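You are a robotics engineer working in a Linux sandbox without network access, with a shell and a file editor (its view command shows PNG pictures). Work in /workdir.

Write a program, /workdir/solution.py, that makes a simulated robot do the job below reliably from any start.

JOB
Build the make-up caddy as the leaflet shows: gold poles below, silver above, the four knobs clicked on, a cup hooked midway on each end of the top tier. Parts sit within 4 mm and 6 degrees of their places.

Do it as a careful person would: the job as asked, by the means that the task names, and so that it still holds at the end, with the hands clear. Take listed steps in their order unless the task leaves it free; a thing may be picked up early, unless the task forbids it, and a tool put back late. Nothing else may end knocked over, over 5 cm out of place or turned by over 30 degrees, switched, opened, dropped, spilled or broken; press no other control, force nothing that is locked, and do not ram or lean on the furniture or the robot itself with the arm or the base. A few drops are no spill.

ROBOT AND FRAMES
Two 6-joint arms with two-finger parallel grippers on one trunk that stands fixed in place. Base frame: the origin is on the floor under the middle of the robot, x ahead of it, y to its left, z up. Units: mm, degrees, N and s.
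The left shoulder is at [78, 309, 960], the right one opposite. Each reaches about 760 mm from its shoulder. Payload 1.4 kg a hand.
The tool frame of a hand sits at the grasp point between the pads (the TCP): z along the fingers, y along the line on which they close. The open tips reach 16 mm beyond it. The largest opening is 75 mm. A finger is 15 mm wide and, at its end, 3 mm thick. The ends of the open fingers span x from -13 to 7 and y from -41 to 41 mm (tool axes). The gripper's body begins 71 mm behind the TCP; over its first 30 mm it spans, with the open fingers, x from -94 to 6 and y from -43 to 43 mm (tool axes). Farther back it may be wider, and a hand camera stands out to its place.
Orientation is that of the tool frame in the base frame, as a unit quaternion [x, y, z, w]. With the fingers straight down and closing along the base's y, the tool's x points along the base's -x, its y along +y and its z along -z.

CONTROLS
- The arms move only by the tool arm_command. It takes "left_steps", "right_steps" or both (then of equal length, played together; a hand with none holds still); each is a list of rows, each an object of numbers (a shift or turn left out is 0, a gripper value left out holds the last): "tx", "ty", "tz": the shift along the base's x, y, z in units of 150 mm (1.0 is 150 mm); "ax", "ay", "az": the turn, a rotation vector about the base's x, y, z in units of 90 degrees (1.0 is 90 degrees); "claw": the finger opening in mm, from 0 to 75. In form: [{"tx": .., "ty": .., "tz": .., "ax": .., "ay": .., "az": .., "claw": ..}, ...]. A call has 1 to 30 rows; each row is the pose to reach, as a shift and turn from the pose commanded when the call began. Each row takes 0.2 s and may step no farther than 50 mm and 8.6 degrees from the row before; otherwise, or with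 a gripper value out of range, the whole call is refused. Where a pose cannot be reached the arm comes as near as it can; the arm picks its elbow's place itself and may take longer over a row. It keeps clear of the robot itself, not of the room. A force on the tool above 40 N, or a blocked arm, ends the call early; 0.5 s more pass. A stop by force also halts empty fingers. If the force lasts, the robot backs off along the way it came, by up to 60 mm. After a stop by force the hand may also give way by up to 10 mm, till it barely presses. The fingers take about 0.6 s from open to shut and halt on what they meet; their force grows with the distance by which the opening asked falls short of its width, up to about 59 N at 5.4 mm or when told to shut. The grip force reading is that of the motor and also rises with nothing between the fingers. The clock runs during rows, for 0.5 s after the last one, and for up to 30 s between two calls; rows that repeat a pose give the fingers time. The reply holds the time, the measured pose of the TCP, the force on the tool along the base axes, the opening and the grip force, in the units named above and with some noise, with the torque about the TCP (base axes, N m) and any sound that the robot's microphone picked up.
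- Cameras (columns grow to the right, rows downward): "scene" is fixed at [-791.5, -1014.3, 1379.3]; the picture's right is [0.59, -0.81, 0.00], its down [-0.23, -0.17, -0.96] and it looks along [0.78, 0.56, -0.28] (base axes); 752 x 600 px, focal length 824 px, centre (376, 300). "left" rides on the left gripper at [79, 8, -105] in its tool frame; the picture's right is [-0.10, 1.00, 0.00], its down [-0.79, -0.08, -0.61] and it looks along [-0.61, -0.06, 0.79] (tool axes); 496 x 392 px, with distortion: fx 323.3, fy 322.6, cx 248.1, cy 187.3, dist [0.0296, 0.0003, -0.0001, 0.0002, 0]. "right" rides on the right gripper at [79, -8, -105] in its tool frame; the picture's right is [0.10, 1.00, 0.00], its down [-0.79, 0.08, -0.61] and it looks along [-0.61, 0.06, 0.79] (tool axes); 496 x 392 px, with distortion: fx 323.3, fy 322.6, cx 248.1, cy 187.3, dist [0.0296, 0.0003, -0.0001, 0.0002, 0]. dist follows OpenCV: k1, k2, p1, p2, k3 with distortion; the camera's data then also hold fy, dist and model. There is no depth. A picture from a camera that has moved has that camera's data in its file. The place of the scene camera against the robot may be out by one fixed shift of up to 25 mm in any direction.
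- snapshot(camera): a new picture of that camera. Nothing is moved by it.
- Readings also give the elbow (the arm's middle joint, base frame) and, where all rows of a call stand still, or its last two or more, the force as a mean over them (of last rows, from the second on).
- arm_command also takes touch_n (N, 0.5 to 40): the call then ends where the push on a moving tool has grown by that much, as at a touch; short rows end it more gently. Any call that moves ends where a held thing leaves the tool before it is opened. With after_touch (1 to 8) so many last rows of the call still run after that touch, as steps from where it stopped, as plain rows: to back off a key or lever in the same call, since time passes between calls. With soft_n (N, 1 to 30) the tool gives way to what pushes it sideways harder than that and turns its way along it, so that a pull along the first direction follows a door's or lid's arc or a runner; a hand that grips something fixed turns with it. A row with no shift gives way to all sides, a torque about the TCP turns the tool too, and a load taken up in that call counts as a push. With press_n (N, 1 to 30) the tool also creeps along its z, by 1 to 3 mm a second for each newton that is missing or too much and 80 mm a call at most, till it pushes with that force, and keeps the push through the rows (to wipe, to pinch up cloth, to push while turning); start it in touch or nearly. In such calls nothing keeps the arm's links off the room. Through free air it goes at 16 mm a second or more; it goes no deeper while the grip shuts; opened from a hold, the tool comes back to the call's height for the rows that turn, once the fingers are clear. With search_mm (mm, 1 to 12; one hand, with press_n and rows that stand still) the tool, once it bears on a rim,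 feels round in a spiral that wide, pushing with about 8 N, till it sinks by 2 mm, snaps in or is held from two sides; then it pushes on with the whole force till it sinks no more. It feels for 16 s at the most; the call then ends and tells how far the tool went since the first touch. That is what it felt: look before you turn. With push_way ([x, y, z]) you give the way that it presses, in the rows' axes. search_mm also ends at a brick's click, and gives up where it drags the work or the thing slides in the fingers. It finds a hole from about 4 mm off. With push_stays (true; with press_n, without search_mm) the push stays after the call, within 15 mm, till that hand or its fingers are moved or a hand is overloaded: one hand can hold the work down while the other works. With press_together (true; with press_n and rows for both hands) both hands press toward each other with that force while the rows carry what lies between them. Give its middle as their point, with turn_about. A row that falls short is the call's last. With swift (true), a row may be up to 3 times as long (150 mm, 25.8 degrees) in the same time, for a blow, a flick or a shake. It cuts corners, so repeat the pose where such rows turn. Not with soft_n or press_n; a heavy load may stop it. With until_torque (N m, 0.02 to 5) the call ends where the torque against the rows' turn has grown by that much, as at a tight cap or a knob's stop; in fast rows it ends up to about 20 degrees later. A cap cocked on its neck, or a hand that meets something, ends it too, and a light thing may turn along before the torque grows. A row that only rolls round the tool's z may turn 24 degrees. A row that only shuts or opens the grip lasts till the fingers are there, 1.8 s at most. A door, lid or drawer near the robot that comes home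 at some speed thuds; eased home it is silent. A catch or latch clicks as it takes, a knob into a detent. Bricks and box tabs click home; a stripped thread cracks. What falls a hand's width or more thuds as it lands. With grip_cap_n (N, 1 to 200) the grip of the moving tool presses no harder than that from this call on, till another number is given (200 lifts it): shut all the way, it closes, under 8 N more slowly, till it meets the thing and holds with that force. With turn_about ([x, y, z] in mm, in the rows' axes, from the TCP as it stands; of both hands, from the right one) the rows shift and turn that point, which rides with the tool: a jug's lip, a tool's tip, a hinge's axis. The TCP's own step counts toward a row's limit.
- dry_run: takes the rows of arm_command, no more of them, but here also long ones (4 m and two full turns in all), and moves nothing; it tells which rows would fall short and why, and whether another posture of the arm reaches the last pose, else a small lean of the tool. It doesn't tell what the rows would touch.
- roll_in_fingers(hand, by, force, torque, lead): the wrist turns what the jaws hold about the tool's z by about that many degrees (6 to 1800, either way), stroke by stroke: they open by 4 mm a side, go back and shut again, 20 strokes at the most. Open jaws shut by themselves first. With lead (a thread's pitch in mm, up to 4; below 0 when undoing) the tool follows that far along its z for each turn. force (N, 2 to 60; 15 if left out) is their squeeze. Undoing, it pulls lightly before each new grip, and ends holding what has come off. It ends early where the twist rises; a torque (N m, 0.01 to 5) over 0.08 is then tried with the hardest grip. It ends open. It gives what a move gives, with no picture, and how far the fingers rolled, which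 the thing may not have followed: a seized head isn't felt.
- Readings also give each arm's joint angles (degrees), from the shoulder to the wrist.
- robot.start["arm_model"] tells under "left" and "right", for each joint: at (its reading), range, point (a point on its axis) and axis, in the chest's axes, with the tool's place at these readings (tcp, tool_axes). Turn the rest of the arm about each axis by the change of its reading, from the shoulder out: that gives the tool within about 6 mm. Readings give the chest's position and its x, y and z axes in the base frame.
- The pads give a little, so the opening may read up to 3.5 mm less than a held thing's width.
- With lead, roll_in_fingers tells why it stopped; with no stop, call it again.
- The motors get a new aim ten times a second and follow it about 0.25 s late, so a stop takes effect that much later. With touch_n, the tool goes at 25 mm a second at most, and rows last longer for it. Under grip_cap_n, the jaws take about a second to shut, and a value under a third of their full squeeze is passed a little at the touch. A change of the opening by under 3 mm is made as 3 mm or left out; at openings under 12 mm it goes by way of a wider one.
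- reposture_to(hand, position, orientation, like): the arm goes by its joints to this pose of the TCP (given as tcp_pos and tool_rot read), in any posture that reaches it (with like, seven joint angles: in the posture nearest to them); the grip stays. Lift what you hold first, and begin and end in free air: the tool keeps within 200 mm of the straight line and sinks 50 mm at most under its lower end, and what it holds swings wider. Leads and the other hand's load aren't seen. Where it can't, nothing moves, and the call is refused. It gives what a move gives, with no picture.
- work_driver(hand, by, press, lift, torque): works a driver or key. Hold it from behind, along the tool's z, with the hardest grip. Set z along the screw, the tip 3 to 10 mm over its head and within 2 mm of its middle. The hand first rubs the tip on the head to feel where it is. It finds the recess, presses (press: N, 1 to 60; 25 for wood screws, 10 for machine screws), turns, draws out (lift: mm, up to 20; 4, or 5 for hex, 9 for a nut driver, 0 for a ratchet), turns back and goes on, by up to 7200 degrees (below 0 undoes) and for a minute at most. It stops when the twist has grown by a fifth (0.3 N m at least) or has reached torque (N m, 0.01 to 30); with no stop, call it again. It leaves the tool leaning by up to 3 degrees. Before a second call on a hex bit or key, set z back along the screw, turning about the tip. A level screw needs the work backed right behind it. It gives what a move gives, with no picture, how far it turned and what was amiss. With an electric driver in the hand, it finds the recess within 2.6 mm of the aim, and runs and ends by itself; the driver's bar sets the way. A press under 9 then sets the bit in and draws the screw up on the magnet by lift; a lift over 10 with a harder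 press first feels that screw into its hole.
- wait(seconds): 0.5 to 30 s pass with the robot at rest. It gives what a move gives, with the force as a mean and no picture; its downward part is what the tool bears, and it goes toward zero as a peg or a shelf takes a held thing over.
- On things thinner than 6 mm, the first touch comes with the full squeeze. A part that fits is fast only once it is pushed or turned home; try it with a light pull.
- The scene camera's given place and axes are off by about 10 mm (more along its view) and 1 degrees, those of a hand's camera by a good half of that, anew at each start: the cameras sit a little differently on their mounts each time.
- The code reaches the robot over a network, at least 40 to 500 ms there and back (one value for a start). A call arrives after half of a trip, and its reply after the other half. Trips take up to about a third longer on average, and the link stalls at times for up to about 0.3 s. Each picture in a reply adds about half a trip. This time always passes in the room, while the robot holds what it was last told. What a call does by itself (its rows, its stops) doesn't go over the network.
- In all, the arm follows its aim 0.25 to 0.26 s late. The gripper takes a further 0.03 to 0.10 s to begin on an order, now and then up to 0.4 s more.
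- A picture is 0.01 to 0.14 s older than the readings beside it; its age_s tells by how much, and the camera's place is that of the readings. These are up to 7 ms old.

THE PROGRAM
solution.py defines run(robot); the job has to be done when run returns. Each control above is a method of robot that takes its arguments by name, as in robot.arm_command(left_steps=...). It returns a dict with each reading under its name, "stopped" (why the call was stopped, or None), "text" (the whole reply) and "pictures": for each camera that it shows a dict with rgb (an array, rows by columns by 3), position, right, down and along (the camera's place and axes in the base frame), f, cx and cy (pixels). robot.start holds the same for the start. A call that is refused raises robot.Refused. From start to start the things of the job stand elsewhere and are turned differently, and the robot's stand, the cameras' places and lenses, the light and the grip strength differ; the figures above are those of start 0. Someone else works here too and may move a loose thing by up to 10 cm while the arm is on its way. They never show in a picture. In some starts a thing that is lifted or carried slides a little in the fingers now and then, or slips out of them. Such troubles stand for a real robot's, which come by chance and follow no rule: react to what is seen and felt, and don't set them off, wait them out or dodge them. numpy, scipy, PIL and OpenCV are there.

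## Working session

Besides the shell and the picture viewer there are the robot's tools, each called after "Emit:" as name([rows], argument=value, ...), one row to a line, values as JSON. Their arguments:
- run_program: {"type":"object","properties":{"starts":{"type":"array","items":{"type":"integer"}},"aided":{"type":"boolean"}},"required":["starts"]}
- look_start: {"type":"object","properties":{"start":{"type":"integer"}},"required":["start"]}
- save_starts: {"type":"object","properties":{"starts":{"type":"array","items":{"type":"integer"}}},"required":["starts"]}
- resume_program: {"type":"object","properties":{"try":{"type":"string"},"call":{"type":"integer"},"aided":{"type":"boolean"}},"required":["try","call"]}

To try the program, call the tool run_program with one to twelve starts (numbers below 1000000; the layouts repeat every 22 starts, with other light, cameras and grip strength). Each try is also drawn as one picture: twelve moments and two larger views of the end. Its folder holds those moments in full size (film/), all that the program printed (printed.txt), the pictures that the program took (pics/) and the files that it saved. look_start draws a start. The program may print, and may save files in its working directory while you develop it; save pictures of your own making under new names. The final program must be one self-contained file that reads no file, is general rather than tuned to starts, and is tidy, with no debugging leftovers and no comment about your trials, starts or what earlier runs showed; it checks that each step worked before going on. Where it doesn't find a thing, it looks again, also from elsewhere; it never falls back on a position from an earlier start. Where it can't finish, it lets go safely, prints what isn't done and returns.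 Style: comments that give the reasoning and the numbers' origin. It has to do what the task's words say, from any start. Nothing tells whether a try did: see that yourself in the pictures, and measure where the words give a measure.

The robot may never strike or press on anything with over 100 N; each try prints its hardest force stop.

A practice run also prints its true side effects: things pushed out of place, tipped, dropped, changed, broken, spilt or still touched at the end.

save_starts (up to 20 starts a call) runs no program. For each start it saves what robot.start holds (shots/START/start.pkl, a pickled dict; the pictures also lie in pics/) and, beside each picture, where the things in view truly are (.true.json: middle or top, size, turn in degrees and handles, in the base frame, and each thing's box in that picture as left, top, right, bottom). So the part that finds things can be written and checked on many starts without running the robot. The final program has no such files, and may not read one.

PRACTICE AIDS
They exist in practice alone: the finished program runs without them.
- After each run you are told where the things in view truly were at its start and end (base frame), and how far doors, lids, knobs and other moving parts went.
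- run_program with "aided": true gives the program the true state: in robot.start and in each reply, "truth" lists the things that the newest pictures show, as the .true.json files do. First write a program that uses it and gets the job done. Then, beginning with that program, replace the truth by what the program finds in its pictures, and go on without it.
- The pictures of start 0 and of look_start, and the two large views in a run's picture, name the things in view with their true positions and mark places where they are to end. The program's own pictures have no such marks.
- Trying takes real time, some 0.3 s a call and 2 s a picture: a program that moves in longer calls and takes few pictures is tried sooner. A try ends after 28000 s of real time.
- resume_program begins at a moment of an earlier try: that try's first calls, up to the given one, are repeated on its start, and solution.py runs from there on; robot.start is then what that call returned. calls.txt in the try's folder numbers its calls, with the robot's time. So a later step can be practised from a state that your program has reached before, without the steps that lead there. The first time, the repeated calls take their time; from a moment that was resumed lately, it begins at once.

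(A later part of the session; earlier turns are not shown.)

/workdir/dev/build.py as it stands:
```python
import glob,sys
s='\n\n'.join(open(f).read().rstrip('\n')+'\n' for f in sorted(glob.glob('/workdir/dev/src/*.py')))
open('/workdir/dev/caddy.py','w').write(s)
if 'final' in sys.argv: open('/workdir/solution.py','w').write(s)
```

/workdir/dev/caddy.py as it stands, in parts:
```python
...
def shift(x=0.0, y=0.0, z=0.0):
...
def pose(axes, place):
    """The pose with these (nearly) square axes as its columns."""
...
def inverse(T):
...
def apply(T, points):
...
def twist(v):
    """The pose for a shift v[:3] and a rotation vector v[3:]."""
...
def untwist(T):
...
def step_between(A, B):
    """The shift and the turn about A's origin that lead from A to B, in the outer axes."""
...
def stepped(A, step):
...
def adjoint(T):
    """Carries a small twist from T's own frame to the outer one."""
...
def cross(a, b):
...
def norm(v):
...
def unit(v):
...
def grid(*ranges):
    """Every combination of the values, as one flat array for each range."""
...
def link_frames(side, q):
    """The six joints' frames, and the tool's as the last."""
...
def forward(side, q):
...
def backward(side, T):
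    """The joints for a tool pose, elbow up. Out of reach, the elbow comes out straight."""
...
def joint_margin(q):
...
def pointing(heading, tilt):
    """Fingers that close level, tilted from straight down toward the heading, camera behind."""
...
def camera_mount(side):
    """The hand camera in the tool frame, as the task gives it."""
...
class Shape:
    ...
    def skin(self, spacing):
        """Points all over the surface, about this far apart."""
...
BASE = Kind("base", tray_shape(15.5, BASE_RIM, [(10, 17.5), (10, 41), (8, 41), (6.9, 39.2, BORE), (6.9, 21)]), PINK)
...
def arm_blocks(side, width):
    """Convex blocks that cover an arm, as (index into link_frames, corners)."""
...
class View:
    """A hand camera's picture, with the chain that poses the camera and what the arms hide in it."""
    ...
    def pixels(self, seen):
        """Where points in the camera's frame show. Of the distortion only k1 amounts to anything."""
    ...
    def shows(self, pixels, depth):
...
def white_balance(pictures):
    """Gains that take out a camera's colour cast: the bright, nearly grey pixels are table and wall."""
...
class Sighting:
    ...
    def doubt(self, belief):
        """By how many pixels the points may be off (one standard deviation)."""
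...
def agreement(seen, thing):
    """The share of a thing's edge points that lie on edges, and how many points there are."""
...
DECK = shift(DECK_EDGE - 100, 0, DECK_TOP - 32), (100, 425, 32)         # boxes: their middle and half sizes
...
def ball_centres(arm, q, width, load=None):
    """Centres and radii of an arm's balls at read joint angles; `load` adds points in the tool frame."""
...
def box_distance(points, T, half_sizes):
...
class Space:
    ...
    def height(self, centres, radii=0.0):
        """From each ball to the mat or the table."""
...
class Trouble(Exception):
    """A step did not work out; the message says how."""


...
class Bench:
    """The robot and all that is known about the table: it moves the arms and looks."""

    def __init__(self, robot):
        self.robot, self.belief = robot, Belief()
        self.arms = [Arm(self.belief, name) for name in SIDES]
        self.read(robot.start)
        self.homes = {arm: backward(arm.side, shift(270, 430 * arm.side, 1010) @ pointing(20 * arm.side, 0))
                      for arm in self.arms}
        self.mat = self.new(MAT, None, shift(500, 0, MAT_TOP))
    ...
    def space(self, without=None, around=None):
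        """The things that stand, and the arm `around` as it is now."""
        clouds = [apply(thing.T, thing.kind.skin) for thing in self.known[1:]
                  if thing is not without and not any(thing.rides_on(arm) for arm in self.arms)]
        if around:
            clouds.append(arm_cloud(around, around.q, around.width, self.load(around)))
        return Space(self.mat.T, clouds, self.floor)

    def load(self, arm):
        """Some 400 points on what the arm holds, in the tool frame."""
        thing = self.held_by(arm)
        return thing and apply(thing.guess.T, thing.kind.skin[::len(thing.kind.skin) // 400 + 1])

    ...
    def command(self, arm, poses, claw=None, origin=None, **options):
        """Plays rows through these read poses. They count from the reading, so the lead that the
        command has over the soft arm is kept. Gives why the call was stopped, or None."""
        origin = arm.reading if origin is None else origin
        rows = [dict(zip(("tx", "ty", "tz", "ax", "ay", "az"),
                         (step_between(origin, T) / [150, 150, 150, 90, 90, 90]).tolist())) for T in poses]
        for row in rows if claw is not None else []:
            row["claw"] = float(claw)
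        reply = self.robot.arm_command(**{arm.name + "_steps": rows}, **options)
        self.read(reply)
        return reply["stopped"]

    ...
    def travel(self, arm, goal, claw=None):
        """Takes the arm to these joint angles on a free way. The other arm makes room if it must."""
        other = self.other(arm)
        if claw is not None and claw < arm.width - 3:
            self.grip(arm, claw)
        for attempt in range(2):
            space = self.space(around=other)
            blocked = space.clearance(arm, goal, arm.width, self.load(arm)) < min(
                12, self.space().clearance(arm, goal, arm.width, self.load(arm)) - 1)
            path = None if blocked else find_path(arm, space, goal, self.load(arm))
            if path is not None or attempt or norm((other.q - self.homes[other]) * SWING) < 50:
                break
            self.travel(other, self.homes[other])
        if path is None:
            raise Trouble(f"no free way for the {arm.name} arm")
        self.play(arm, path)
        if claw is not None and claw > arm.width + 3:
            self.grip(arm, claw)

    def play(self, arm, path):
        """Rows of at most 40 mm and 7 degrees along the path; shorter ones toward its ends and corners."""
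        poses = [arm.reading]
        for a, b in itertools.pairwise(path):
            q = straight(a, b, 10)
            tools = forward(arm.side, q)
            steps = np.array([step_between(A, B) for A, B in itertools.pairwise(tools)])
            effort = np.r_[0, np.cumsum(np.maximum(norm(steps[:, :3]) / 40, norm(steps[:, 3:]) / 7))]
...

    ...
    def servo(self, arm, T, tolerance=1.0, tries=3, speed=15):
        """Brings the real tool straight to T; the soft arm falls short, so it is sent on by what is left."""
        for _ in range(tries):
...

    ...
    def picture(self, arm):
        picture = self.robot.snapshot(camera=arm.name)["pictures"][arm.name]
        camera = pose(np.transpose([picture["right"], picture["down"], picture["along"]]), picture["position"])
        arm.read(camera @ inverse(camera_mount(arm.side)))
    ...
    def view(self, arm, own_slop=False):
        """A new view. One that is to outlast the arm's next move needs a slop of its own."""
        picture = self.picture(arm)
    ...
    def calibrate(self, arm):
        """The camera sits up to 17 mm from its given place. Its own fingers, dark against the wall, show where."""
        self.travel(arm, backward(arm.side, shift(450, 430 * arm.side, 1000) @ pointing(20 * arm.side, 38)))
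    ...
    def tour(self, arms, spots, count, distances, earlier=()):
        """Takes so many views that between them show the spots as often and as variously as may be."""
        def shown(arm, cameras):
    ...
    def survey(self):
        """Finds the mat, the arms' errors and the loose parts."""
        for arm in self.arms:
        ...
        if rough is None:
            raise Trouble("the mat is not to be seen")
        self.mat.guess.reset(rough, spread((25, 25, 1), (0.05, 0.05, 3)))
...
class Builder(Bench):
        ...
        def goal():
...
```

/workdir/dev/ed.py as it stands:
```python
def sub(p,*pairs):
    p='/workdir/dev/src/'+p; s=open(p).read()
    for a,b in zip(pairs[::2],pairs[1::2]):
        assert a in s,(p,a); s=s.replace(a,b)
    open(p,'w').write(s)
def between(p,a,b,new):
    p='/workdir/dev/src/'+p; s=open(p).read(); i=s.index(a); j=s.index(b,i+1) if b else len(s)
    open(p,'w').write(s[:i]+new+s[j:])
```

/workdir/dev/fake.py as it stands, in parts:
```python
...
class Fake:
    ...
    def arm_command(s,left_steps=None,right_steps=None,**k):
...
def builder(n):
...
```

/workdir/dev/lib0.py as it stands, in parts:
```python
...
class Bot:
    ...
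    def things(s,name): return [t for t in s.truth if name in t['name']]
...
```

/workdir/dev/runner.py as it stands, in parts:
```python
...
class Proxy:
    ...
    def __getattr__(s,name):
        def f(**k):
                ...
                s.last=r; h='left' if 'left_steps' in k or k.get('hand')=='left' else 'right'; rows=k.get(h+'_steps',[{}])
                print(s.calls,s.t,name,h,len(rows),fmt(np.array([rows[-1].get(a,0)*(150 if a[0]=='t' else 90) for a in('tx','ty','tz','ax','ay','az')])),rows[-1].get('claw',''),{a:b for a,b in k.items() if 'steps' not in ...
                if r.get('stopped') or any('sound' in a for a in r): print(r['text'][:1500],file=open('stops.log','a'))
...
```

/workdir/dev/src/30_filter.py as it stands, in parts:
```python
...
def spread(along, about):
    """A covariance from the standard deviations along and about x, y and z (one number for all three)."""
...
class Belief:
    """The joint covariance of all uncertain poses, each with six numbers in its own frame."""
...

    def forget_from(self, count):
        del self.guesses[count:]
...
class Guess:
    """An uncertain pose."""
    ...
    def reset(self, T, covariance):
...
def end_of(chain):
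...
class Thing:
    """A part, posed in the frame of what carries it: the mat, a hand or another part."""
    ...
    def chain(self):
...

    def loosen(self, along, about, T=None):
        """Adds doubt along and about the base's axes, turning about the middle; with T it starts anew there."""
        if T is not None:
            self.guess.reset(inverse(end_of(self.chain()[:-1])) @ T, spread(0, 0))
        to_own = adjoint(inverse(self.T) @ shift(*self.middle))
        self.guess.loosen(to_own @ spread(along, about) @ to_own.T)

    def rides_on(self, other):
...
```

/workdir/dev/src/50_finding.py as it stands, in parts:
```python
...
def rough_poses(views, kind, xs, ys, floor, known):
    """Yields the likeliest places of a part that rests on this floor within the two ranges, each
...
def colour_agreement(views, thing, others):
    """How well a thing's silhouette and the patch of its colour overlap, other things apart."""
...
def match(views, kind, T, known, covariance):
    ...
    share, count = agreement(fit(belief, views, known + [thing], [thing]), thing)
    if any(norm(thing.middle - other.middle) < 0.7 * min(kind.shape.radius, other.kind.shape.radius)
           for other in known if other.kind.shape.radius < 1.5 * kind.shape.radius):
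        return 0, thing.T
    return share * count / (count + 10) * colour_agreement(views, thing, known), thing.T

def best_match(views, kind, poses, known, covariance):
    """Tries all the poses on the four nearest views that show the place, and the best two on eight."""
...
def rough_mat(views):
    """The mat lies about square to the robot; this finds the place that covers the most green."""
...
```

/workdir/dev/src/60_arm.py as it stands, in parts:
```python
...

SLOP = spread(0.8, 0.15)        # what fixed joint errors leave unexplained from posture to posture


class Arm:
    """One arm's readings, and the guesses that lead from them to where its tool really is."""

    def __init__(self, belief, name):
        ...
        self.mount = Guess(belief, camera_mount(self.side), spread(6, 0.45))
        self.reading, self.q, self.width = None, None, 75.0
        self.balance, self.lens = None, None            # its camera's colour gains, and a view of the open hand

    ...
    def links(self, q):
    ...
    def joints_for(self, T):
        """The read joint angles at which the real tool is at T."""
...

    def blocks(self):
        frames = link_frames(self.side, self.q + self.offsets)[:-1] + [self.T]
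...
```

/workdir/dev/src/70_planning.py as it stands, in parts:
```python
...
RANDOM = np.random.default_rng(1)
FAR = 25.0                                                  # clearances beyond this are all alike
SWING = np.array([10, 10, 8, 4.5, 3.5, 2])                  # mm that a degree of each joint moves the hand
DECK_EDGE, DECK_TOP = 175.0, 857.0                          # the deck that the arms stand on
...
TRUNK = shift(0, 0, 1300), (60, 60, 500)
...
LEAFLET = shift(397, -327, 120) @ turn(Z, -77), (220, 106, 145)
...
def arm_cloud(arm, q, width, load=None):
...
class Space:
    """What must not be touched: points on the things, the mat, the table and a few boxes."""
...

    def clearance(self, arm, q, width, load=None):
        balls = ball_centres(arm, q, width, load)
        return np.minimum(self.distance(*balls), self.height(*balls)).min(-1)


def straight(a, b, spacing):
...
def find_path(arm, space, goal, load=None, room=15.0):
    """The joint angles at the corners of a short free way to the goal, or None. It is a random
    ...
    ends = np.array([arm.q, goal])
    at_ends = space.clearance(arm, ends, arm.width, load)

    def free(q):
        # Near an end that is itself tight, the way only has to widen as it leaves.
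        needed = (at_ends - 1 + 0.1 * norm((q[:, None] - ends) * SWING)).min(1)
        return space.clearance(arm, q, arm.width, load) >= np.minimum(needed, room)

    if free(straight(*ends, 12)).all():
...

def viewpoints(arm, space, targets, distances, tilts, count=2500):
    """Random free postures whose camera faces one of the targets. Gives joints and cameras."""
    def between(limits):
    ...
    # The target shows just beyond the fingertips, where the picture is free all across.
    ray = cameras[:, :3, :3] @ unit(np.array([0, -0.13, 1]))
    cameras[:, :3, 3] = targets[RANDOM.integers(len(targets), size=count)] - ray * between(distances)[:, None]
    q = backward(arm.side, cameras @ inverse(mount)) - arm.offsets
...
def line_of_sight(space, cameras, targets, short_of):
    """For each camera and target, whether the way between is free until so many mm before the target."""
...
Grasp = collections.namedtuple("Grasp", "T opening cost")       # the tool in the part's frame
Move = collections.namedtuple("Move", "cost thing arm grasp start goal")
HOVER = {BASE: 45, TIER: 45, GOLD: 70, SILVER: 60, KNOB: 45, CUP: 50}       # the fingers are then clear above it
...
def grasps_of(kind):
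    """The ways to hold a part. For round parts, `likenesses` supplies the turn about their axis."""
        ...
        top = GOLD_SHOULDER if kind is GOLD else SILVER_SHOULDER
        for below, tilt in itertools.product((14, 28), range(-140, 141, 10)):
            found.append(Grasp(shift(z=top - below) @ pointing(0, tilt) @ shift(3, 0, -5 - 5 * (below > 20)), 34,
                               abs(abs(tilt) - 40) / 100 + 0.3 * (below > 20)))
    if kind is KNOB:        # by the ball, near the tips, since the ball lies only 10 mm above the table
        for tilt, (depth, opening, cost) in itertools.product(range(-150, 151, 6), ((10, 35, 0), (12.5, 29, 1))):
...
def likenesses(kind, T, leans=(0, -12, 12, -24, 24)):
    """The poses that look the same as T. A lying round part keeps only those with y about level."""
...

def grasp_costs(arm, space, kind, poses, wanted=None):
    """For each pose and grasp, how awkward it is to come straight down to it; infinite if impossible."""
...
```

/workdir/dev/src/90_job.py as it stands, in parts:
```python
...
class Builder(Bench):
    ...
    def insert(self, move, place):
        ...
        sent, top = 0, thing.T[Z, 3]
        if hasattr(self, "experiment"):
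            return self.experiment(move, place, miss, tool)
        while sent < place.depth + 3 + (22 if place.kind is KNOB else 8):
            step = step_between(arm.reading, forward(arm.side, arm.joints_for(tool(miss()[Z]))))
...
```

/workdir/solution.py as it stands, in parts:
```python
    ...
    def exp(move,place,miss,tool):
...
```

```bash
cd /workdir/dev; cat fake.py; python3 - <<'E'
import sys; sys.path.insert(0,'/workdir/dev')
from ed import *
sub('90_job.py','''        if hasattr(self, "experiment"):
            return self.experiment(move, place, miss, tool)
''','')
E
python3 build.py; OMP_NUM_THREADS=1 timeout 500 python3 -m cProfile -o /tmp/prof fake.py 3 > /tmp/f.log; python3 -c "
import pstats; pstats.Stats('/tmp/prof').sort_stats('cumtime').print_stats(28)" | cut -c1-130 | tail -34
```

```text
"""kinematic stand-in for planning tests: no pictures, things stay as believed"""
from runner import *
from caddy import *
import caddy
class Fake:
    Refused=ValueError
    def __init__(s):
        s.T={h:shift(270,440*d,985)@DOWN for h,d in SIDES.items()}; s.w={h:75 for h in SIDES}; s.t=0; s.start=s.reply()
    def reply(s):
        r=dict(stopped=None,text='',time_s=s.t)
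        for h,T in s.T.items(): r.update({h+'_tcp_pos':T[:3,3],h+'_tool_rot':Rotation.from_matrix(T[:3,:3]).as_quat(),h+'_gripper_width':s.w[h]})
        return r
    def arm_command(s,left_steps=None,right_steps=None,**k):
        for h,rows in (('left',left_steps),('right',right_steps)):
            if rows:
                assert len(rows)<=30
                T0=P0=s.T[h]
                for r in rows:
                    T=stepped(T0,np.array([r[a] for a in('tx','ty','tz','ax','ay','az')])*[150,150,150,90,90,90]); d=step_between(P0,T); P0=T
                    assert norm(d[:3])<=50 and norm(d[3:])<=8.6,d
                    s.w[h]=r.get('claw',s.w[h])
                s.T[h]=T; s.t+=.9+.2*len(rows)
        return s.reply()
def builder(n):
    F=Fake(); b=Builder(F); vs,th=pickle.load(open(f'/workdir/tmp/sv{n}.pkl','rb')); b.mat.guess.T=th[0][1]; b.floor=745
    for k,T in th[13:]:
        t=next(p for p in b.parts if p.kind.name==k and p not in b.known); t.guess.T=inverse(b.mat.T)@T; b.known.append(t)
        if k in('knob','cup'): t.guess.T[2,3]+=max(0,-9.0*(abs(t.guess.T[:2,3])>[160,380]).any()-apply(t.guess.T,t.kind.skin)[:,2].min())
    for a in b.arms: a.lens=View(dict(rgb=np.zeros((392,496,3),np.float32),f=323.3,fy=322.6,cx=248.1,cy=187.3,dist=[.03]),np.float32(1),[a.mount],[x for l,x in arm_blocks(a.side,75) if l==6])
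    b.look=lambda *a:[]
    return b,F
if __name__=='__main__':
  for n in sys.argv[1:]:
    b,F=builder(n); print('#',n,b.mat.T[:2,3].round())
    caddy.note=lambda *w: (w[0].strip() in('site','prepare','direct','detour','==','watch')) and print(*map(fmt,w),end='\n' if w[0] in('site','  watch') else ' ')
    def rel(arm,opening,parent,*a,r=b.release):
        t=b.held_by(arm); r(arm,opening,parent,*a)
        if parent is not b.mat: t.guess.T=nearest_likeness(t.kind,cur.T,t.guess.T)
    b.release=rel
    try:
        b.prepare(); b.set_base()
        for cur in PLACES.values():
            if b.loose(cur.kind): b.fill(cur)
    except Trouble as e: print('TROUBLE',e)
    print('time',F.t,'cpu',time.process_time())
   Ordered by: cumulative time
   List reduced from 2515 to 28 due to restriction <28>

   ncalls  tottime  percall  cumtime  percall filename:lineno(function)
    416/1    0.003    0.000  118.966  118.966 {built-in method builtins.exec}
        1    0.000    0.000  118.966  118.966 fake.py:1(<module>)
       16    0.000    0.000  114.327    7.145 /workdir/dev/caddy.py:1632(fill)
     3284   97.809    0.030  104.850    0.032 /workdir/dev/caddy.py:925(distance)
       18    0.002    0.000  100.065    5.559 /workdir/dev/caddy.py:1570(fetch)
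    57/56    0.003    0.000   98.079    1.751 /workdir/dev/caddy.py:1211(travel)
       58    0.304    0.005   96.201    1.659 /workdir/dev/caddy.py:950(find_path)
     2493    0.045    0.000   96.098    0.039 /workdir/dev/caddy.py:941(clearance)
     2287    0.049    0.000   94.180    0.041 /workdir/dev/caddy.py:956(free)
        4    0.000    0.000   58.915   14.729 /workdir/dev/caddy.py:1476(set_down)
       20    0.002    0.000   25.165    1.258 /workdir/dev/caddy.py:1442(pick)
       16    0.003    0.000   17.275    1.080 /workdir/dev/caddy.py:1514(insert)
      196    0.151    0.001   15.636    0.080 /workdir/dev/caddy.py:1076(grasp_costs)
      184    0.003    0.000   13.593    0.074 /workdir/dev/caddy.py:1095(best_of)
       40    0.003    0.000   12.526    0.313 /workdir/dev/caddy.py:1102(direct_move)
    13133    1.022    0.000    8.891    0.001 /workdir/dev/caddy.py:910(box_distance)
   234749    6.889    0.000    6.889    0.000 {method 'reduce' of 'numpy.ufunc' objects}
    19748    0.017    0.000    4.164    0.000 {method 'max' of 'numpy.ndarray' objects}
     3403    0.436    0.000    3.868    0.001 /workdir/dev/caddy.py:892(ball_centres)
       16    0.003    0.000    3.671    0.229 /workdir/dev/caddy.py:1493(watch)
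        1    0.024    0.024    3.352    3.352 /workdir/dev/caddy.py:1614(prepare)
    32722    0.775    0.000    2.948    0.000 /workdir/dev/caddy.py:70(untwist)
     3281    0.153    0.000    2.697    0.001 /workdir/dev/caddy.py:936(height)
        3    0.002    0.001    2.695    0.898 /workdir/dev/caddy.py:1114(detour)
     3912    0.032    0.000    2.252    0.001 /workdir/dev/caddy.py:866(offsets)
    31443    0.404    0.000    2.218    0.000 /workdir/dev/caddy.py:97(norm)
    32873    1.874    0.000    1.935    0.000 /workdir/dev/caddy.py:57(apply)
```

```bash
cd /workdir/dev; python3 -c "
import pickle
L=pickle.load(open('/workdir/tmp/layouts.pkl','rb'))
print(type(L), list(L)[:3])
for t in L[2]: print(t)
" | cut -c1-220; ls ../tmp | head -50
```

```text
<class 'dict'> [11, 2, 9]
{'name': 'pink caddy base', 'centre': [507.0, 22.0, 771.0], 'size': [200.0, 120.0, 42.0], 'yaw': -179.0, 'tilt': 3, 'foot_top_z': [745.0, 797.0], 'box': [113, 125, 237, 254]}
{'name': 'white caddy tier', 'centre': [500.0, 259.0, 767.0], 'size': [200.0, 120.0, 26.0], 'yaw': -91.0, 'tilt': 0, 'foot_top_z': [754.0, 780.0], 'box': [288, 147, 478, 234]}
{'name': 'white caddy tier', 'centre': [532.0, -325.0, 767.0], 'size': [200.0, 120.0, 26.0], 'yaw': 89.0, 'tilt': 0, 'foot_top_z': [754.0, 780.0], 'box': [-18, 168, 36, 241]}
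{'name': 'long gold pole', 'centre': [302.0, 343.0, 813.0], 'size': [14.0, 14.0, 118.0], 'yaw': -91.0, 'tilt': 0, 'foot_top_z': [754.0, 872.0]}
{'name': 'short silver pole', 'centre': [289.0, -347.0, 797.0], 'size': [14.0, 14.0, 87.0], 'yaw': -91.0, 'tilt': 0, 'foot_top_z': [754.0, 841.0]}
{'name': 'long gold pole', 'centre': [301.0, 291.0, 813.0], 'size': [14.0, 14.0, 118.0], 'yaw': -91.0, 'tilt': 0, 'foot_top_z': [754.0, 872.0], 'box': [456, 10, 517, 63]}
{'name': 'short silver pole', 'centre': [290.0, -295.0, 797.0], 'size': [14.0, 14.0, 87.0], 'yaw': -91.0, 'tilt': 0, 'foot_top_z': [754.0, 841.0]}
{'name': 'long gold pole', 'centre': [300.0, 239.0, 813.0], 'size': [14.0, 14.0, 118.0], 'yaw': -91.0, 'tilt': 0, 'foot_top_z': [754.0, 872.0], 'box': [393, 11, 460, 74]}
{'name': 'short silver pole', 'centre': [291.0, -243.0, 797.0], 'size': [14.0, 14.0, 87.0], 'yaw': -91.0, 'tilt': 0, 'foot_top_z': [754.0, 841.0]}
{'name': 'long gold pole', 'centre': [299.0, 187.0, 813.0], 'size': [14.0, 14.0, 118.0], 'yaw': -91.0, 'tilt': 0, 'foot_top_z': [754.0, 872.0], 'box': [331, 12, 374, 73]}
{'name': 'short silver pole', 'centre': [292.0, -191.0, 797.0], 'size': [14.0, 14.0, 87.0], 'yaw': -91.0, 'tilt': 0, 'foot_top_z': [754.0, 841.0]}
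{'name': 'pink hanging cup', 'centre': [214.0, 240.0, 764.0], 'size': [44.0, 42.0, 45.0], 'yaw': 71.0, 'tilt': 74, 'foot_top_z': [737.0, 790.0]}
{'name': 'pink hanging cup', 'centre': [355.0, -349.0, 776.0], 'size': [44.0, 42.0, 45.0], 'yaw': 75.0, 'tilt': 0, 'foot_top_z': [754.0, 799.0]}
{'name': 'pink ball knob', 'centre': [364.0, 441.0, 755.0], 'size': [21.0, 21.0, 36.0], 'yaw': -87.0, 'tilt': 83, 'foot_top_z': [740.0, 769.0]}
{'name': 'pink ball knob', 'centre': [382.0, 161.0, 764.0], 'size': [21.0, 21.0, 36.0], 'yaw': 132.0, 'tilt': 83, 'foot_top_z': [751.0, 776.0], 'box': [285, 90, 320, 122]}
{'name': 'pink ball knob', 'centre': [607.0, -159.0, 755.0], 'size': [21.0, 21.0, 36.0], 'yaw': 113.0, 'tilt': 83, 'foot_top_z': [738.0, 772.0], 'box': [73, 223, 95, 245]}
{'name': 'pink ball knob', 'centre': [360.0, -106.0, 764.0], 'size': [21.0, 21.0, 36.0], 'yaw': 137.0, 'tilt': 83, 'foot_top_z': [751.0, 776.0], 'box': [29, 68, 60, 103]}
{'name': 'green work board', 'centre': [410.0, -4.0, 758.0], 'size': [760.0, 320.0, 27.0], 'yaw': -91.0, 'tilt': 0, 'foot_top_z': [745.0, 772.0]}
{'name': 'caddy leaflet', 'centre': [801.0, -339.0, 878.0], 'size': [420.0, 193.0, 265.0], 'yaw': -78.0, 'tilt': 0, 'foot_top_z': [745.0, 1010.0]}
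ba.pkl
cams.pkl
layouts.pkl
leaf.png
m.png
m0.png
m12.png
m16.png
m4.png
m8.png
parts.png
sv1.pkl
sv10.pkl
sv11.pkl
sv16.pkl
sv17.pkl
sv2.pkl
sv3.pkl
sv6.pkl
sv7.pkl
sv8.pkl
```

```bash
cd /workdir/dev; cat > t10.py <<'E'
from fake import *
b,F=builder(3); sp=b.space(around=b.arms[1]); pts=np.concatenate(sp.clouds); print(len(pts))
arm=b.arms[0]; rng=np.random.default_rng(0)
q=backward(1,shift(rng.uniform(400,600,100),rng.uniform(0,300,100),rng.uniform(790,950,100))@pointing(0,20))
load=apply(shift(0,59,0),BASE.skin[::len(BASE.skin)//400+1])
C,r=ball_centres(arm,q,3,load); r=np.broadcast_to(r,C.shape[:-1]); print(C.shape,(r[0]>=14).sum())
def t(n,f):
    t0=time.time(); x=f(); print(n,round(time.time()-t0,4)); return x
big=r>=14
for kw in (dict(balanced_tree=False),dict(balanced_tree=False,compact_nodes=False),dict(balanced_tree=True),dict(balanced_tree=False,leafsize=64)):
    print(kw); tr=t('build',lambda:cKDTree(pts,**kw))
    a=t('small',lambda:tr.query(C[~big],distance_upper_bound=36)[0]); t('big',lambda:tr.query(C[big],distance_upper_bound=78)[0])
    e=t('small eps',lambda:tr.query(C[~big],distance_upper_bound=36,eps=.2)[0]); print(np.nanmax((e-a)[a<20]))
t('box',lambda:box_distance(C,*DECK)); t('height',lambda:sp.height(C,r))
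E
python3 t10.py 2>&1 | grep -v Warn
```

```text
  e=t('small eps',lambda:tr.query(C[~big],distance_upper_bound=36,eps=.2)[0]); print(np.nanmax((e-a)[a<20]))
62558
(100, 495, 3) 25
{'balanced_tree': False}
build 0.0076
small 0.1948
big 0.0329
small eps 0.145
1.5743046172827135
{'balanced_tree': False, 'compact_nodes': False}
build 0.0056
small 0.0201
big 0.0006
small eps 0.0131
3.626572251603058
{'balanced_tree': True}
build 0.0098
small 0.184
big 0.0621
small eps 0.1395
2.134918415865098
{'balanced_tree': False, 'leafsize': 64}
build 0.0057
small 0.1341
big 0.0199
small eps 0.1017
1.5743046172827135
box 0.0038
height 0.0037
```

```bash
cd /workdir/dev; python3 - <<'E'
from ed import *
# ---- filter: save / restore
sub('30_filter.py','''    def forget_from(self, count):''','''    def saved(self):
        return [guess.T for guess in self.guesses], self.P.copy()

    def restore(self, saved):
        for guess, T in zip(self.guesses, saved[0]):
            guess.T = T
        self.P = saved[1].copy()

    def forget_from(self, count):''',
'''    def loosen(self, along, about, T=None):
        """Adds doubt along and about the base's axes, turning about the middle; with T it starts anew there."""
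        if T is not None:
            self.guess.reset(inverse(end_of(self.chain()[:-1])) @ T, spread(0, 0))
        to_own = adjoint(inverse(self.T) @ shift(*self.middle))
        self.guess.loosen(to_own @ spread(along, about) @ to_own.T)
''','''    def doubt(self, along, about, frame=None):
        """A covariance along and about a frame's axes; by default the base's axes through the middle."""
        to_own = adjoint(inverse(self.T) @ (shift(*self.middle) if frame is None else frame))
        return to_own @ spread(along, about) @ to_own.T

    def loosen(self, *doubt):
        self.guess.loosen(self.doubt(*doubt))

    def put(self, parent, T, *doubt):
        """Starts anew at T, carried by this parent."""
        self.parent = parent
        self.guess.reset(inverse(parent.T) @ T, spread(0, 0))
        self.loosen(*doubt)
''')
# ---- arm
sub('60_arm.py','''        self.reading, self.q, self.width = None, None, 75.0
''','''        self.reading, self.q, self.width, self.force = None, None, 75.0, np.zeros(3)
        self.opening, self.way_up = 75.0, None          # while down at a part: how wide to open, where to rise to
''','''    def blocks(self):''','''    def reading_for(self, T):
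        return forward(self.side, self.joints_for(T))

    def lead_for(self, newtons):
        """By what step the command must lead the tool for it to press straight down that much harder."""
        frames = link_frames(self.side, self.q)
        torques = [T[:3, axis] @ cross(frames[-1][:3, 3] - T[:3, 3], np.array([0, 0, -newtons / 1000]))
                   for T, axis in zip(frames, JOINT_AXES)]
        ahead = forward(self.side, self.q + np.degrees(torques / JOINT_STIFFNESS))
        return step_between(self.reading, shift(z=-FLEX * newtons) @ ahead)

    def blocks(self):''','''from posture to posture
''','''from posture to posture
# Measured by pressing on a fixed thing: N m a radian for each joint, and the mm a newton by which
# the arm bends beyond what its motors read.
JOINT_STIFFNESS, FLEX = np.array([400, 400, 600, 13, 10.5, 10]), 0.35
''')
# ---- planning
sub('70_planning.py','balanced_tree=False)','balanced_tree=False, compact_nodes=False)',
'''    def clearance(self, arm, q, width, load=None):
        balls = ball_centres(arm, q, width, load)
        return np.minimum(self.distance(*balls), self.height(*balls)).min(-1)
''','''    def gaps(self, arm, q, width, load=None):
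        """An arm's clearance, and how far it stays above parts that may lie where they are not known to be."""
        centres, radii = ball_centres(arm, q, width, load)
        return np.stack([np.minimum(self.distance(centres, radii), self.height(centres, radii)).min(-1),
                         (centres[..., Z] - radii).min(-1) - MAT_TOP - BASE_RIM + 5], -1)

    def clearance(self, arm, q, width, load=None):
        return self.gaps(arm, q, width, load)[..., 0]
''','''    at_ends = space.clearance(arm, ends, arm.width, load)
''','''    at_ends = space.gaps(arm, ends, arm.width, load)
''','''        needed = (at_ends - 1 + 0.1 * norm((q[:, None] - ends) * SWING)).min(1)
        return space.clearance(arm, q, arm.width, load) >= np.minimum(needed, room)
''','''        needed = (at_ends - 1 + 0.1 * norm((q[:, None] - ends) * SWING)[..., None]).min(1)
        return (space.gaps(arm, q, arm.width, load) >= np.minimum(needed, room)).all(-1)
''','tilts, count=2500):','tilts, count=6000):','''    ray = cameras[:, :3, :3] @ unit(np.array([0, -0.13, 1]))
''','''    ray = (cameras[:, :3, :3] @ unit(np.c_[between((-0.1, 0.1)), between((-0.25, -0.1)), np.ones(count)])[..., None])[..., 0]
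''','[:400]','[:800]',
'''        for below, tilt in itertools.product((14, 28), range(-140, 141, 10)):
            found.append(Grasp(shift(z=top - below) @ pointing(0, tilt) @ shift(3, 0, -5 - 5 * (below > 20)), 34,
                               abs(abs(tilt) - 40) / 100 + 0.3 * (below > 20)))
''','''        holds = (14, 3, 5, 0), (28, 3, 10, 0.3), (28, 0, 12.5, 0.8)        # the last is for a pole that lies
        for (below, across, depth, cost), tilt in itertools.product(holds, range(-140, 141, 10)):
            found.append(Grasp(shift(z=top - below) @ pointing(0, tilt) @ shift(across, 0, -depth), 34,
                               cost + abs(abs(tilt) - 40) / 100))
''','''@ pointing(0, tilt)
                                   @ shift(x=0), 22,''','''@ pointing(0, tilt),
                                   22,''')
between('70_planning.py','def grasp_costs(',None,'''def grasp_costs(arm, space, kind, grasps, poses, wanted=True, slack=0):
    """For each pose and grasp, how awkward it is to come straight down to it; infinite if impossible."""
    tools = poses[:, None] @ np.array([g.T for g in grasps])
    q = backward(arm.side, shift(z=np.array([0, 0.4, 1]) * HOVER[kind])[:, None, None] @ tools) - arm.offsets
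    margin = joint_margin(q).min(0) + slack
    costs = np.where((margin > 3) & wanted & (tools[..., Z, Z] < -0.3), 4 * np.exp(-abs(margin) / 6), np.inf)
    for opening, level in itertools.product({g.opening for g in grasps}, q):
        chosen = np.isfinite(costs) & [g.opening == opening for g in grasps]
        if chosen.any():
            balls = ball_centres(arm, level[chosen], opening)
            gap, height = space.distance(*balls).min(-1) + slack, space.height(*balls).min(-1) + slack + 1
            costs[chosen] += np.where((gap > 1) & (height > 0), 2 * np.exp(-abs(gap) / 4) + np.exp(-abs(height) / 1.5), np.inf)
    return costs


def best_of(arm, space, kind, grasps, T, slack=0):
    """For each grasp, its least cost among T's likenesses, and that likeness."""
    poses = likenesses(kind, T)
    costs = grasp_costs(arm, space, kind, grasps, poses, slack=slack)
    return costs.min(0), poses[costs.argmin(0)]


def ways_to_hold(arms, thing, space, whim):
    """For each arm that can: the grasps, their costs, the likenesses they take, and the slack allowed
    later on. A part in the hand has just its grasp. `whim` adds chance, lest a failure repeat itself."""
    if thing.parent in arms:
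        return [(thing.parent, [Grasp(inverse(thing.guess.T), thing.parent.opening, 0)], np.zeros(1), [thing.T], 2.5)]
    grasps, ways = grasps_of(thing.kind), []
    for arm in arms:
        costs, starts = best_of(arm, space, thing.kind, grasps, thing.T)
        ways.append((arm, grasps, costs + [g.cost for g in grasps] + RANDOM.uniform(0, whim, len(grasps)), starts, 0))
    return ways


def direct_move(ways, thing, goal, space):
    """The best way to bring a thing to the goal without changing the grasp."""
    moves = []
    for arm, grasps, picks, starts, slack in ways:
        puts, goals = best_of(arm, space, thing.kind, grasps, goal, slack)
        k = (picks + puts).argmin()
        moves.append(Move(picks[k] + puts[k], thing, arm, grasps[k], starts[k], goals[k]))
    return min(moves, key=lambda move: move.cost)


def detour(arms, ways, thing, goal, spots, space, later_space):
    """The best move to one of the resting spots, from which a second move reaches the goal."""
    kind = thing.kind
    poses = np.array([likenesses(kind, spot, [0]) for spot in spots])

    def at_spots(arm, room, grasps, other_end, slack=0):
        wanted = other_end <= min(np.sort(other_end)[:25].max(), 1e3)
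        return (grasp_costs(arm, room, kind, grasps, poses.reshape(-1, 4, 4), wanted, slack) + other_end).reshape(len(spots), -1)

    # Where no second move is in sight, a spot nearer to the goal is still a gain.
    seconds, moves = 30 + norm(spots[:, :3, 3] - goal[:3, 3]) / 20, []
    for arm in arms:
        puts = best_of(arm, later_space, kind, grasps_of(kind), goal)[0] + [g.cost for g in grasps_of(kind)]
        seconds = np.minimum(seconds, at_spots(arm, later_space, grasps_of(kind), puts).min(1))
    for arm, grasps, picks, starts, slack in ways:
        costs = at_spots(arm, space, grasps, picks, slack) + seconds[:, None]
        spot, likeness, k = np.unravel_index(costs.argmin(), (*poses.shape[:2], len(grasps)))
        moves.append(Move(costs.min(), thing, arm, grasps[k], starts[k], poses[spot, likeness]))
    return min(moves, key=lambda move: move.cost)
''')
sub('50_finding.py','''    if any(norm(thing.middle - other.middle) < 0.7 * min(kind.shape.radius, other.kind.shape.radius)
           for other in known if other.kind.shape.radius < 1.5 * kind.shape.radius):
        return 0, thing.T
''','''    if any(norm(thing.middle - other.middle) < min(0.6 * min(kind.shape.radius, other.kind.shape.radius), 20 + 50 * (
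            kind in (BASE, TIER))) for other in known if other.kind.shape.radius < 1.5 * kind.shape.radius):
        return 0, thing.T
''')
E
cat > src/80_bench.py <<'E'
# ------------------------------------------------------------------------- moving and looking

TABLE_AREA = (-230, 300), (-490, 490)       # where loose parts can lie within reach, in the mat's frame
GONE, DOUBTFUL = 0.22, 0.6                  # a part in its believed place gives a merit of 0.4 to 1


class Trouble(Exception):
    """A step did not work out; the message says how."""


def note(*words):
    print(*words)


class Bench:
    """The robot and all that is known about the table: it moves the arms and looks."""

    def __init__(self, robot):
        self.robot, self.belief, self.heard = robot, Belief(), ""
        self.arms = [Arm(self.belief, name) for name in SIDES]
        self.read(robot.start)
        self.homes = {arm: backward(arm.side, shift(270, 430 * arm.side, 1010) @ pointing(20 * arm.side, 0))
                      for arm in self.arms}
        self.mat = self.new(MAT, None, shift(500, 0, MAT_TOP))
        upright = spread((0.5, 0.5, 0.2), (0.4, 0.4, 0))
        self.parts = [self.new(kind, self.mat, shift(ROW_X, side * y), upright)
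                      for kind, side in ((GOLD, 1), (SILVER, -1)) for y in ROW_YS]
        fittings = [self.new(kind, self.mat, shift(ROW_X, y)) for kind, ys in ((HOLDER, ROW_YS), (PEG, PEG_YS)) for y in ys]
        self.known = [self.mat, *fittings, *self.parts]
        self.base = self.new(BASE, self.mat, np.eye(4))
        self.parts += [self.base] + [self.new(kind, self.mat, np.eye(4)) for kind in [TIER] * 2 + [CUP] * 2 + [KNOB] * 4]
        self.floor = MAT_TOP + GOLD_TIP + 15        # until the table has been seen, the arms stay above all parts
        self.suspect = None                         # a place at which things were not as believed

    def new(self, kind, parent, T, covariance=np.zeros((6, 6))):
        return Thing(self.belief, kind, parent, T, covariance)

    def other(self, arm):
        return self.arms[arm is self.arms[0]]

    def held_by(self, arm):
        return next((thing for thing in self.known if thing.parent is arm), None)

    def free_arms(self):
        return [arm for arm in self.arms if not self.held_by(arm)]

    def missing(self):
        return [part for part in self.parts if part not in self.known]

    def lose(self, thing):
        self.suspect = thing.middle
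        thing.put(self.mat, thing.T, 0, 0)
        self.known.remove(thing)

    def space(self, without=None, around=None):
        """The things that stand, and the arm `around` as it is now."""
        clouds = [apply(thing.T, thing.kind.skin) for thing in self.known[1:]
                  if thing is not without and thing.parent not in self.arms]
        if around:
            clouds.append(arm_cloud(around, around.q, around.width, self.load(around)))
        return Space(self.mat.T, clouds, self.floor)

    def load(self, arm):
        """Some 400 points on what the arm holds, in the tool frame."""
        thing = self.held_by(arm)
        return thing and apply(thing.guess.T, thing.kind.skin[::len(thing.kind.skin) // 400 + 1])

    # ------------------------------------------------------------------------------------ moving

    def read(self, reply):
        self.heard += str(reply.get("heard", ""))
        for arm in self.arms:
            turned = Rotation.from_quat(reply[arm.name + "_tool_rot"]).as_matrix()
            arm.read(pose(turned, reply[arm.name + "_tcp_pos"]))
            arm.width, arm.force = max(reply[arm.name + "_gripper_width"], 0), np.array(reply[arm.name + "_ft_force"])

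    def command(self, arm, poses, claw=None, origin=None, **options):
        """Plays rows through these read poses. They count from the reading, so the lead that the
        command has over the soft arm is kept."""
        origin = arm.reading if origin is None else origin
        rows = [dict(zip(("tx", "ty", "tz", "ax", "ay", "az"),
                         (step_between(origin, T) / [150, 150, 150, 90, 90, 90]).tolist())) for T in poses]
        for row in rows if claw is not None else []:
            row["claw"] = float(claw)
        reply = self.robot.arm_command(**{arm.name + "_steps": rows}, **options)
        self.read(reply)
        thing = self.held_by(arm)
        if thing and arm.width < 0.8:       # the thinnest wall still keeps the jaws 1.9 mm apart
            self.lose(thing)
            raise Trouble(f"the {thing.kind.name} slipped out of the {arm.name} hand")
        if reply["stopped"]:
            self.suspect = arm.T[:3, 3]
            raise Trouble(f"the {arm.name} arm was stopped: {reply['stopped']}")

    def grip(self, arm, opening, force=200):
        self.command(arm, [arm.reading] * 3, opening, grip_cap_n=force)

    def make_room(self, arm, postures, width):
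        """Sends the other arm home if it is in the way of these postures."""
        other = self.other(arm)
        space = Space(self.mat.T, [arm_cloud(other, other.q, other.width, self.load(other))])
        if space.tree_distance(*ball_centres(arm, np.array(postures), width, self.load(arm))).min() < 13:
            self.travel(other, self.homes[other], polite=False)

    def travel(self, arm, goal, claw=None, polite=True):
        """Takes the arm to these joint angles on a free way. The other arm makes room if it must."""
        other = self.other(arm)
        if claw is not None and claw < arm.width - 3:
            self.grip(arm, claw)
        if polite:
            self.make_room(arm, [goal], max(arm.width, claw or 0))
        path = find_path(arm, self.space(around=other), goal, self.load(arm))
        if path is None and polite:
            self.travel(other, self.homes[other], polite=False)
            path = find_path(arm, self.space(around=other), goal, self.load(arm))
        if path is None:
            raise Trouble(f"no free way for the {arm.name} arm")
        self.play(arm, path)
        if claw is not None and claw > arm.width + 3:
            self.grip(arm, claw)

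    def play(self, arm, path):
        """Rows of at most 40 mm and 7 degrees along the path; shorter ones toward its ends and corners."""
        poses = [arm.reading]
        for a, b in itertools.pairwise(path):
            q = straight(a, b, 10)
            steps = np.array([step_between(A, B) for A, B in itertools.pairwise(forward(arm.side, q))])
            effort = np.r_[0, np.cumsum(np.maximum(norm(steps[:, :3]) / 40, norm(steps[:, 3:]) / 7))]
            count = math.ceil(effort[-1] + 1.2)
            speeds = np.minimum(np.minimum(np.arange(count), np.arange(count)[::-1]) + 0.4, 1)
            shares = np.interp(np.cumsum(speeds) / speeds.sum() * effort[-1], effort, np.linspace(0, 1, len(q)))
            poses += list(forward(arm.side, a + shares[:, None] * (b - a)))
        for k in range(0, len(poses) - 1, 30):
            self.command(arm, poses[k + 1:k + 31], origin=poses[k])

    def shift_by(self, arm, step, speed=15):
        """Moves the command straight by a step, so many mm a row."""
        count = min(30, math.ceil(max(norm(step[:3]) / speed, norm(step[3:]) / 4, 1)))
        self.command(arm, [stepped(arm.reading, step * (k + 1) / count) for k in range(count)])

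    def servo(self, arm, T, tolerance, tries=2, speed=12):
        """Brings the real tool straight to T; the soft arm falls short, so it is sent on by what is left."""
        for _ in range(tries):
            step = step_between(arm.T, T)
            if max(norm(step[:3]), norm(step[3:])) > tolerance:
                self.shift_by(arm, step_between(arm.reading, arm.reading_for(T)), speed)

    # ----------------------------------------------------------------------------------- looking

    def picture(self, arm):
        reply = self.robot.snapshot(camera=arm.name)
        picture, self.heard = reply["pictures"][arm.name], self.heard + str(reply.get("heard", ""))
        camera = pose(np.transpose([picture["right"], picture["down"], picture["along"]]), picture["position"])
        arm.read(camera @ inverse(camera_mount(arm.side)))
        return picture

    def view(self, arm, own_slop=False):
        """A new view. One that is to outlast the arm's next move needs a slop of its own."""
        picture = self.picture(arm)
        slop = Guess(self.belief, np.eye(4), SLOP) if own_slop else arm.slop
        blocks = arm.blocks() + self.other(arm).blocks() + [apply(DECK[0], box(*np.outer(DECK[1], (-1, 1))))]
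        return View(picture, arm.balance, arm.links(arm.q) + [slop, arm.mount], blocks)

    def fit(self, views, widest=30):
        return fit(self.belief, views, self.known, [thing for thing in self.known if thing.kind is not PEG], widest)

    def merit(self, seen, views, thing):
        """From 0 to 1, how well the pictures bear out a thing's pose. If little of it shows, it tends to a half."""
        share, count = agreement(seen, thing)
        colour = colour_agreement(views, thing, [other for other in self.known if other is not thing])
        note("      merit", thing.kind.name, share, count, colour)
        return (share * min(1, colour / 0.5) * count + 5) / (count + 10)

    def shake(self, thing, by_chance):
        """Allows that a thing has slid between the pads or been nudged on the table."""
        mover = self.base if thing.rides_on(self.base) and thing.kind is TIER else thing
        if mover.parent in self.arms:
            covariance = mover.doubt((5, 0.5, 5), (2, 8, 2), mover.parent.T)
        else:
            covariance = mover.doubt((6, 6, 1.5), (1.5, 1.5, 3 if mover.kind in (BASE, TIER) else 10))
        mover.guess.loosen(covariance)
        mover.guess.T = mover.guess.T @ twist(by_chance * RANDOM.multivariate_normal(np.zeros(6), covariance))

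    def settle(self, views, things):
        """Fits all known things to the views. Those given that fit badly are tried again from other
        poses nearby. Gives their merits."""
        def outcome(start, thing=None, by_chance=0):
            self.belief.restore(start)
            if thing:
                self.shake(thing, by_chance)
            start, seen = self.belief.saved(), self.fit(views)
            return {thing: self.merit(seen, views, thing) for thing in things}, start, self.belief.saved()

        merits, start, end = outcome(self.belief.saved())
        for thing in things:
            for by_chance in (0, 1, 1, 1.5, 1.5) if merits[thing] < DOUBTFUL else ():
                trial = outcome(start, thing, by_chance)
                if trial[0][thing] > merits[thing] + 0.12:
                    note("    refit", thing.kind.name, merits[thing], trial[0][thing])
                    merits, start, end = trial
                    if merits[thing] > DOUBTFUL:
                        break
        self.belief.restore(end)
        return merits

    def look(self, arms, *things):
        """Takes a picture with each of the arms and makes sure of the things."""
        merits = self.settle([self.view(arm) for arm in arms], things)
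        note("    look", [(thing.kind.name, merit) for thing, merit in merits.items()])
        for thing, merit in merits.items():
            if merit < GONE:
                self.suspect = thing.middle
                raise Trouble(f"the {thing.kind.name} is not where it was")

    def calibrate(self, arm):
        """The camera sits up to 17 mm from its given place. Its own fingers, dark against the wall, show where."""
        self.travel(arm, backward(arm.side, shift(450, 430 * arm.side, 1000) @ pointing(20 * arm.side, 38)))
        count = len(self.belief.guesses)
        for opening in (20, 75):
            self.grip(arm, opening)
            picture = self.picture(arm)
            arm.balance = white_balance([picture])
            body = [corners for link, corners in arm_blocks(arm.side, arm.width)[:1]]
            fingers = [self.new(FINGERS[s], None, shift(y=s * arm.width / 2), spread(0.1, 0.05)) for s in (1, -1)]
            seen = fit(self.belief, [View(picture, arm.balance, [arm.mount], body)], fingers, fingers)
            note("fingers", arm.name, [agreement(seen, finger) for finger in fingers])
        self.belief.forget_from(count)
        arm.lens = View(picture, arm.balance, [arm.mount], [c for link, c in arm_blocks(arm.side, 75) if link == 6])

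    def tour(self, spots, count, distances, earlier=()):
        """Takes so many views that between them show the spots as often and as variously as may be."""
        def shown(arm, cameras):
            seen = apply(inverse(cameras), spots)
            visible = arm.lens.shows(arm.lens.pixels(seen), seen[..., Z])
            toward = cameras[:, None, :3, 3] - spots
            visible &= toward[..., Z] * (spots[:, X] - DECK_EDGE) > -toward[..., X] * (DECK_TOP - spots[:, Z])
            return visible * np.minimum(1, 350 / norm(toward)) ** 2 * (unit(toward)[..., Z] > 0.35), unit(toward)

        space, options, chosen = self.space(), [], []
        for arm in self.free_arms():
            q, cameras = viewpoints(arm, space, spots, distances, (-25, 35), 2500)
            worth, toward = shown(arm, cameras)
            if len(spots) < 40:
                worth = worth * line_of_sight(space, cameras, spots, 45)
            options += [[arm, *option] for option in zip(q, worth, toward)]
        taken = [tuple(a[0] for a in shown(self.arms[0], view.T[None])) for view in earlier]
        for _ in range(min(count, len(options))):
            for worth, toward in taken:
                for option in options:      # a spot that has been seen is worth less, most so from the same side
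                    option[2] = option[2] * (1 - worth * (0.3 + 0.6 * np.maximum((option[3] * toward).sum(1), 0) ** 8))
            arm, q, *last = options.pop(max(range(len(options)), key=lambda k: options[k][2].sum()))
            chosen.append((arm, q))
            taken = [last]
        views = []
        while chosen:
            arm, q = chosen.pop(min(range(len(chosen)), key=lambda k: norm((chosen[k][1] - chosen[k][0].q) * SWING)
                                    + 1e4 * (chosen[k][0] is not chosen[0][0])))
            self.travel(arm, q, 75)
            views.append(self.view(arm, own_slop=True))
        return views

    def ground(self, spacing, around=None, radius=0):
        """Points a little above the mat's level: all over the table, or just around a place."""
        points = apply(self.mat.T, np.stack(grid(*(np.arange(*ends, spacing) for ends in TABLE_AREA), [10]), -1))
        return points if around is None else points[norm(points[:, :2] - around[:2]) < radius]

    def survey(self):
        """Finds the mat, the arms' errors and the loose parts."""
        for arm in self.arms:
            self.calibrate(arm)
        count, views = len(self.belief.guesses), []
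        for arm, (x, y, heading) in itertools.product(self.arms, ((300, 330, -5), (280, 150, -25))):
            self.travel(arm, backward(arm.side, shift(x, y * arm.side, 1020) @ pointing(heading * arm.side, 0)))
            views.append(self.view(arm, own_slop=True))
        rough = rough_mat(views)
        if rough is None:
            raise Trouble("the mat is not to be seen")
        self.mat.guess.reset(rough, spread((25, 25, 1), (0.05, 0.05, 3)))
        views += self.tour(self.ground(35), 12, (280, 450), views)
        prior = self.belief.P.copy()
        fit(self.belief, views, self.known, [self.mat], 60)
        self.belief.P = prior       # the same pictures are used again, with the poles to sharpen the fit
        seen = self.fit(views, 12)
        note("mat", untwist(self.mat.T), agreement(seen, self.mat), [arm.offsets for arm in self.arms])
        self.floor = MAT_TOP + HOOK_TOP + 10        # the poles are known now, and the rest is lower than this
        self.find_missing(views, self.ground(20))
        self.belief.forget_from(count)
        self.floor = self.mat.T[Z, 3] - MAT_THICKNESS

    def find(self, kind, views, area, floor, tries, known):
        """Yields the poses of parts of one kind that rest on a floor. Doubtful places get a closer look."""
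        (low, high), loose = (area.min(0), area.max(0)), spread(4, (5, 5, 4 if kind in (BASE, TIER) else 20))
        for poses in itertools.islice(rough_poses(views, kind, (low[X], high[X]), (low[Y], high[Y]), floor, known), tries):
            merit, T = best_match(views, kind, poses, known, loose)
            note("find", kind.name, merit, T[:3, 3])
            if 0.2 < merit < 0.6:
                middle, near = apply(poses[0], kind.shape.middle), 170 + 1.2 * kind.shape.radius
                closer = self.tour(middle + kind.shape.radius * BALL[:12] * [1, 1, 0], 3, (near, near + 70))
                views += closer
                self.fit(closer, 8)
                merit, T = best_match(views, kind, poses + [T], known, loose)
                note("  closer", merit, T[:3, 3])
            if merit > 0.45:
                yield T

    def find_missing(self, views, area):
        """Seeks the missing parts on the table, and then in the trays."""
        for kind in (BASE, TIER, CUP, KNOB, GOLD, SILVER):
            floors = [(area, self.mat.T[Z, 3] - 2)]
            floors += [(apply(tray.T, tray.kind.shape.points), tray.T[Z, 3] + (17.5 if tray.kind is BASE else 2))
                       for tray in self.known if tray.kind in (BASE, TIER) and kind not in (BASE, TIER)]
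            for points, floor in floors:
                missing = [part for part in self.missing() if part.kind is kind]
                for thing, T in zip(missing, self.find(kind, views, points, floor, len(missing) + 4, self.known)):
                    thing.put(self.mat, T, 3, 4)
                    self.known.append(thing)
                    fit(self.belief, views, self.known, [thing], 6)
E
python3 - <<'E'
import sys; sys.path.insert(0,'/workdir/dev')
from ed import *
between('70_planning.py','    def distance(self, centres','    def height(','''    def tree_distance(self, centres, radii):
        """From each ball to the nearest of the points."""
        radii, gaps = np.broadcast_to(radii, centres.shape[:-1]), np.zeros(centres.shape[:-1])
        for group in (radii < 14, radii >= 14):
            gaps[group] = self.tree.query(centres[group], distance_upper_bound=FAR + radii[group].max(initial=0))[0]
        return np.minimum(gaps - radii, FAR)

    def distance(self, centres, radii):
        """From each ball to the nearest thing."""
        boxes = DECK, TRUNK, (self.mat @ LEAFLET[0], LEAFLET[1])
        return np.minimum(self.tree_distance(centres, radii), np.min([box_distance(centres, *b) for b in boxes], 0) - radii)

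''')
E
```

```text
(no output)
```

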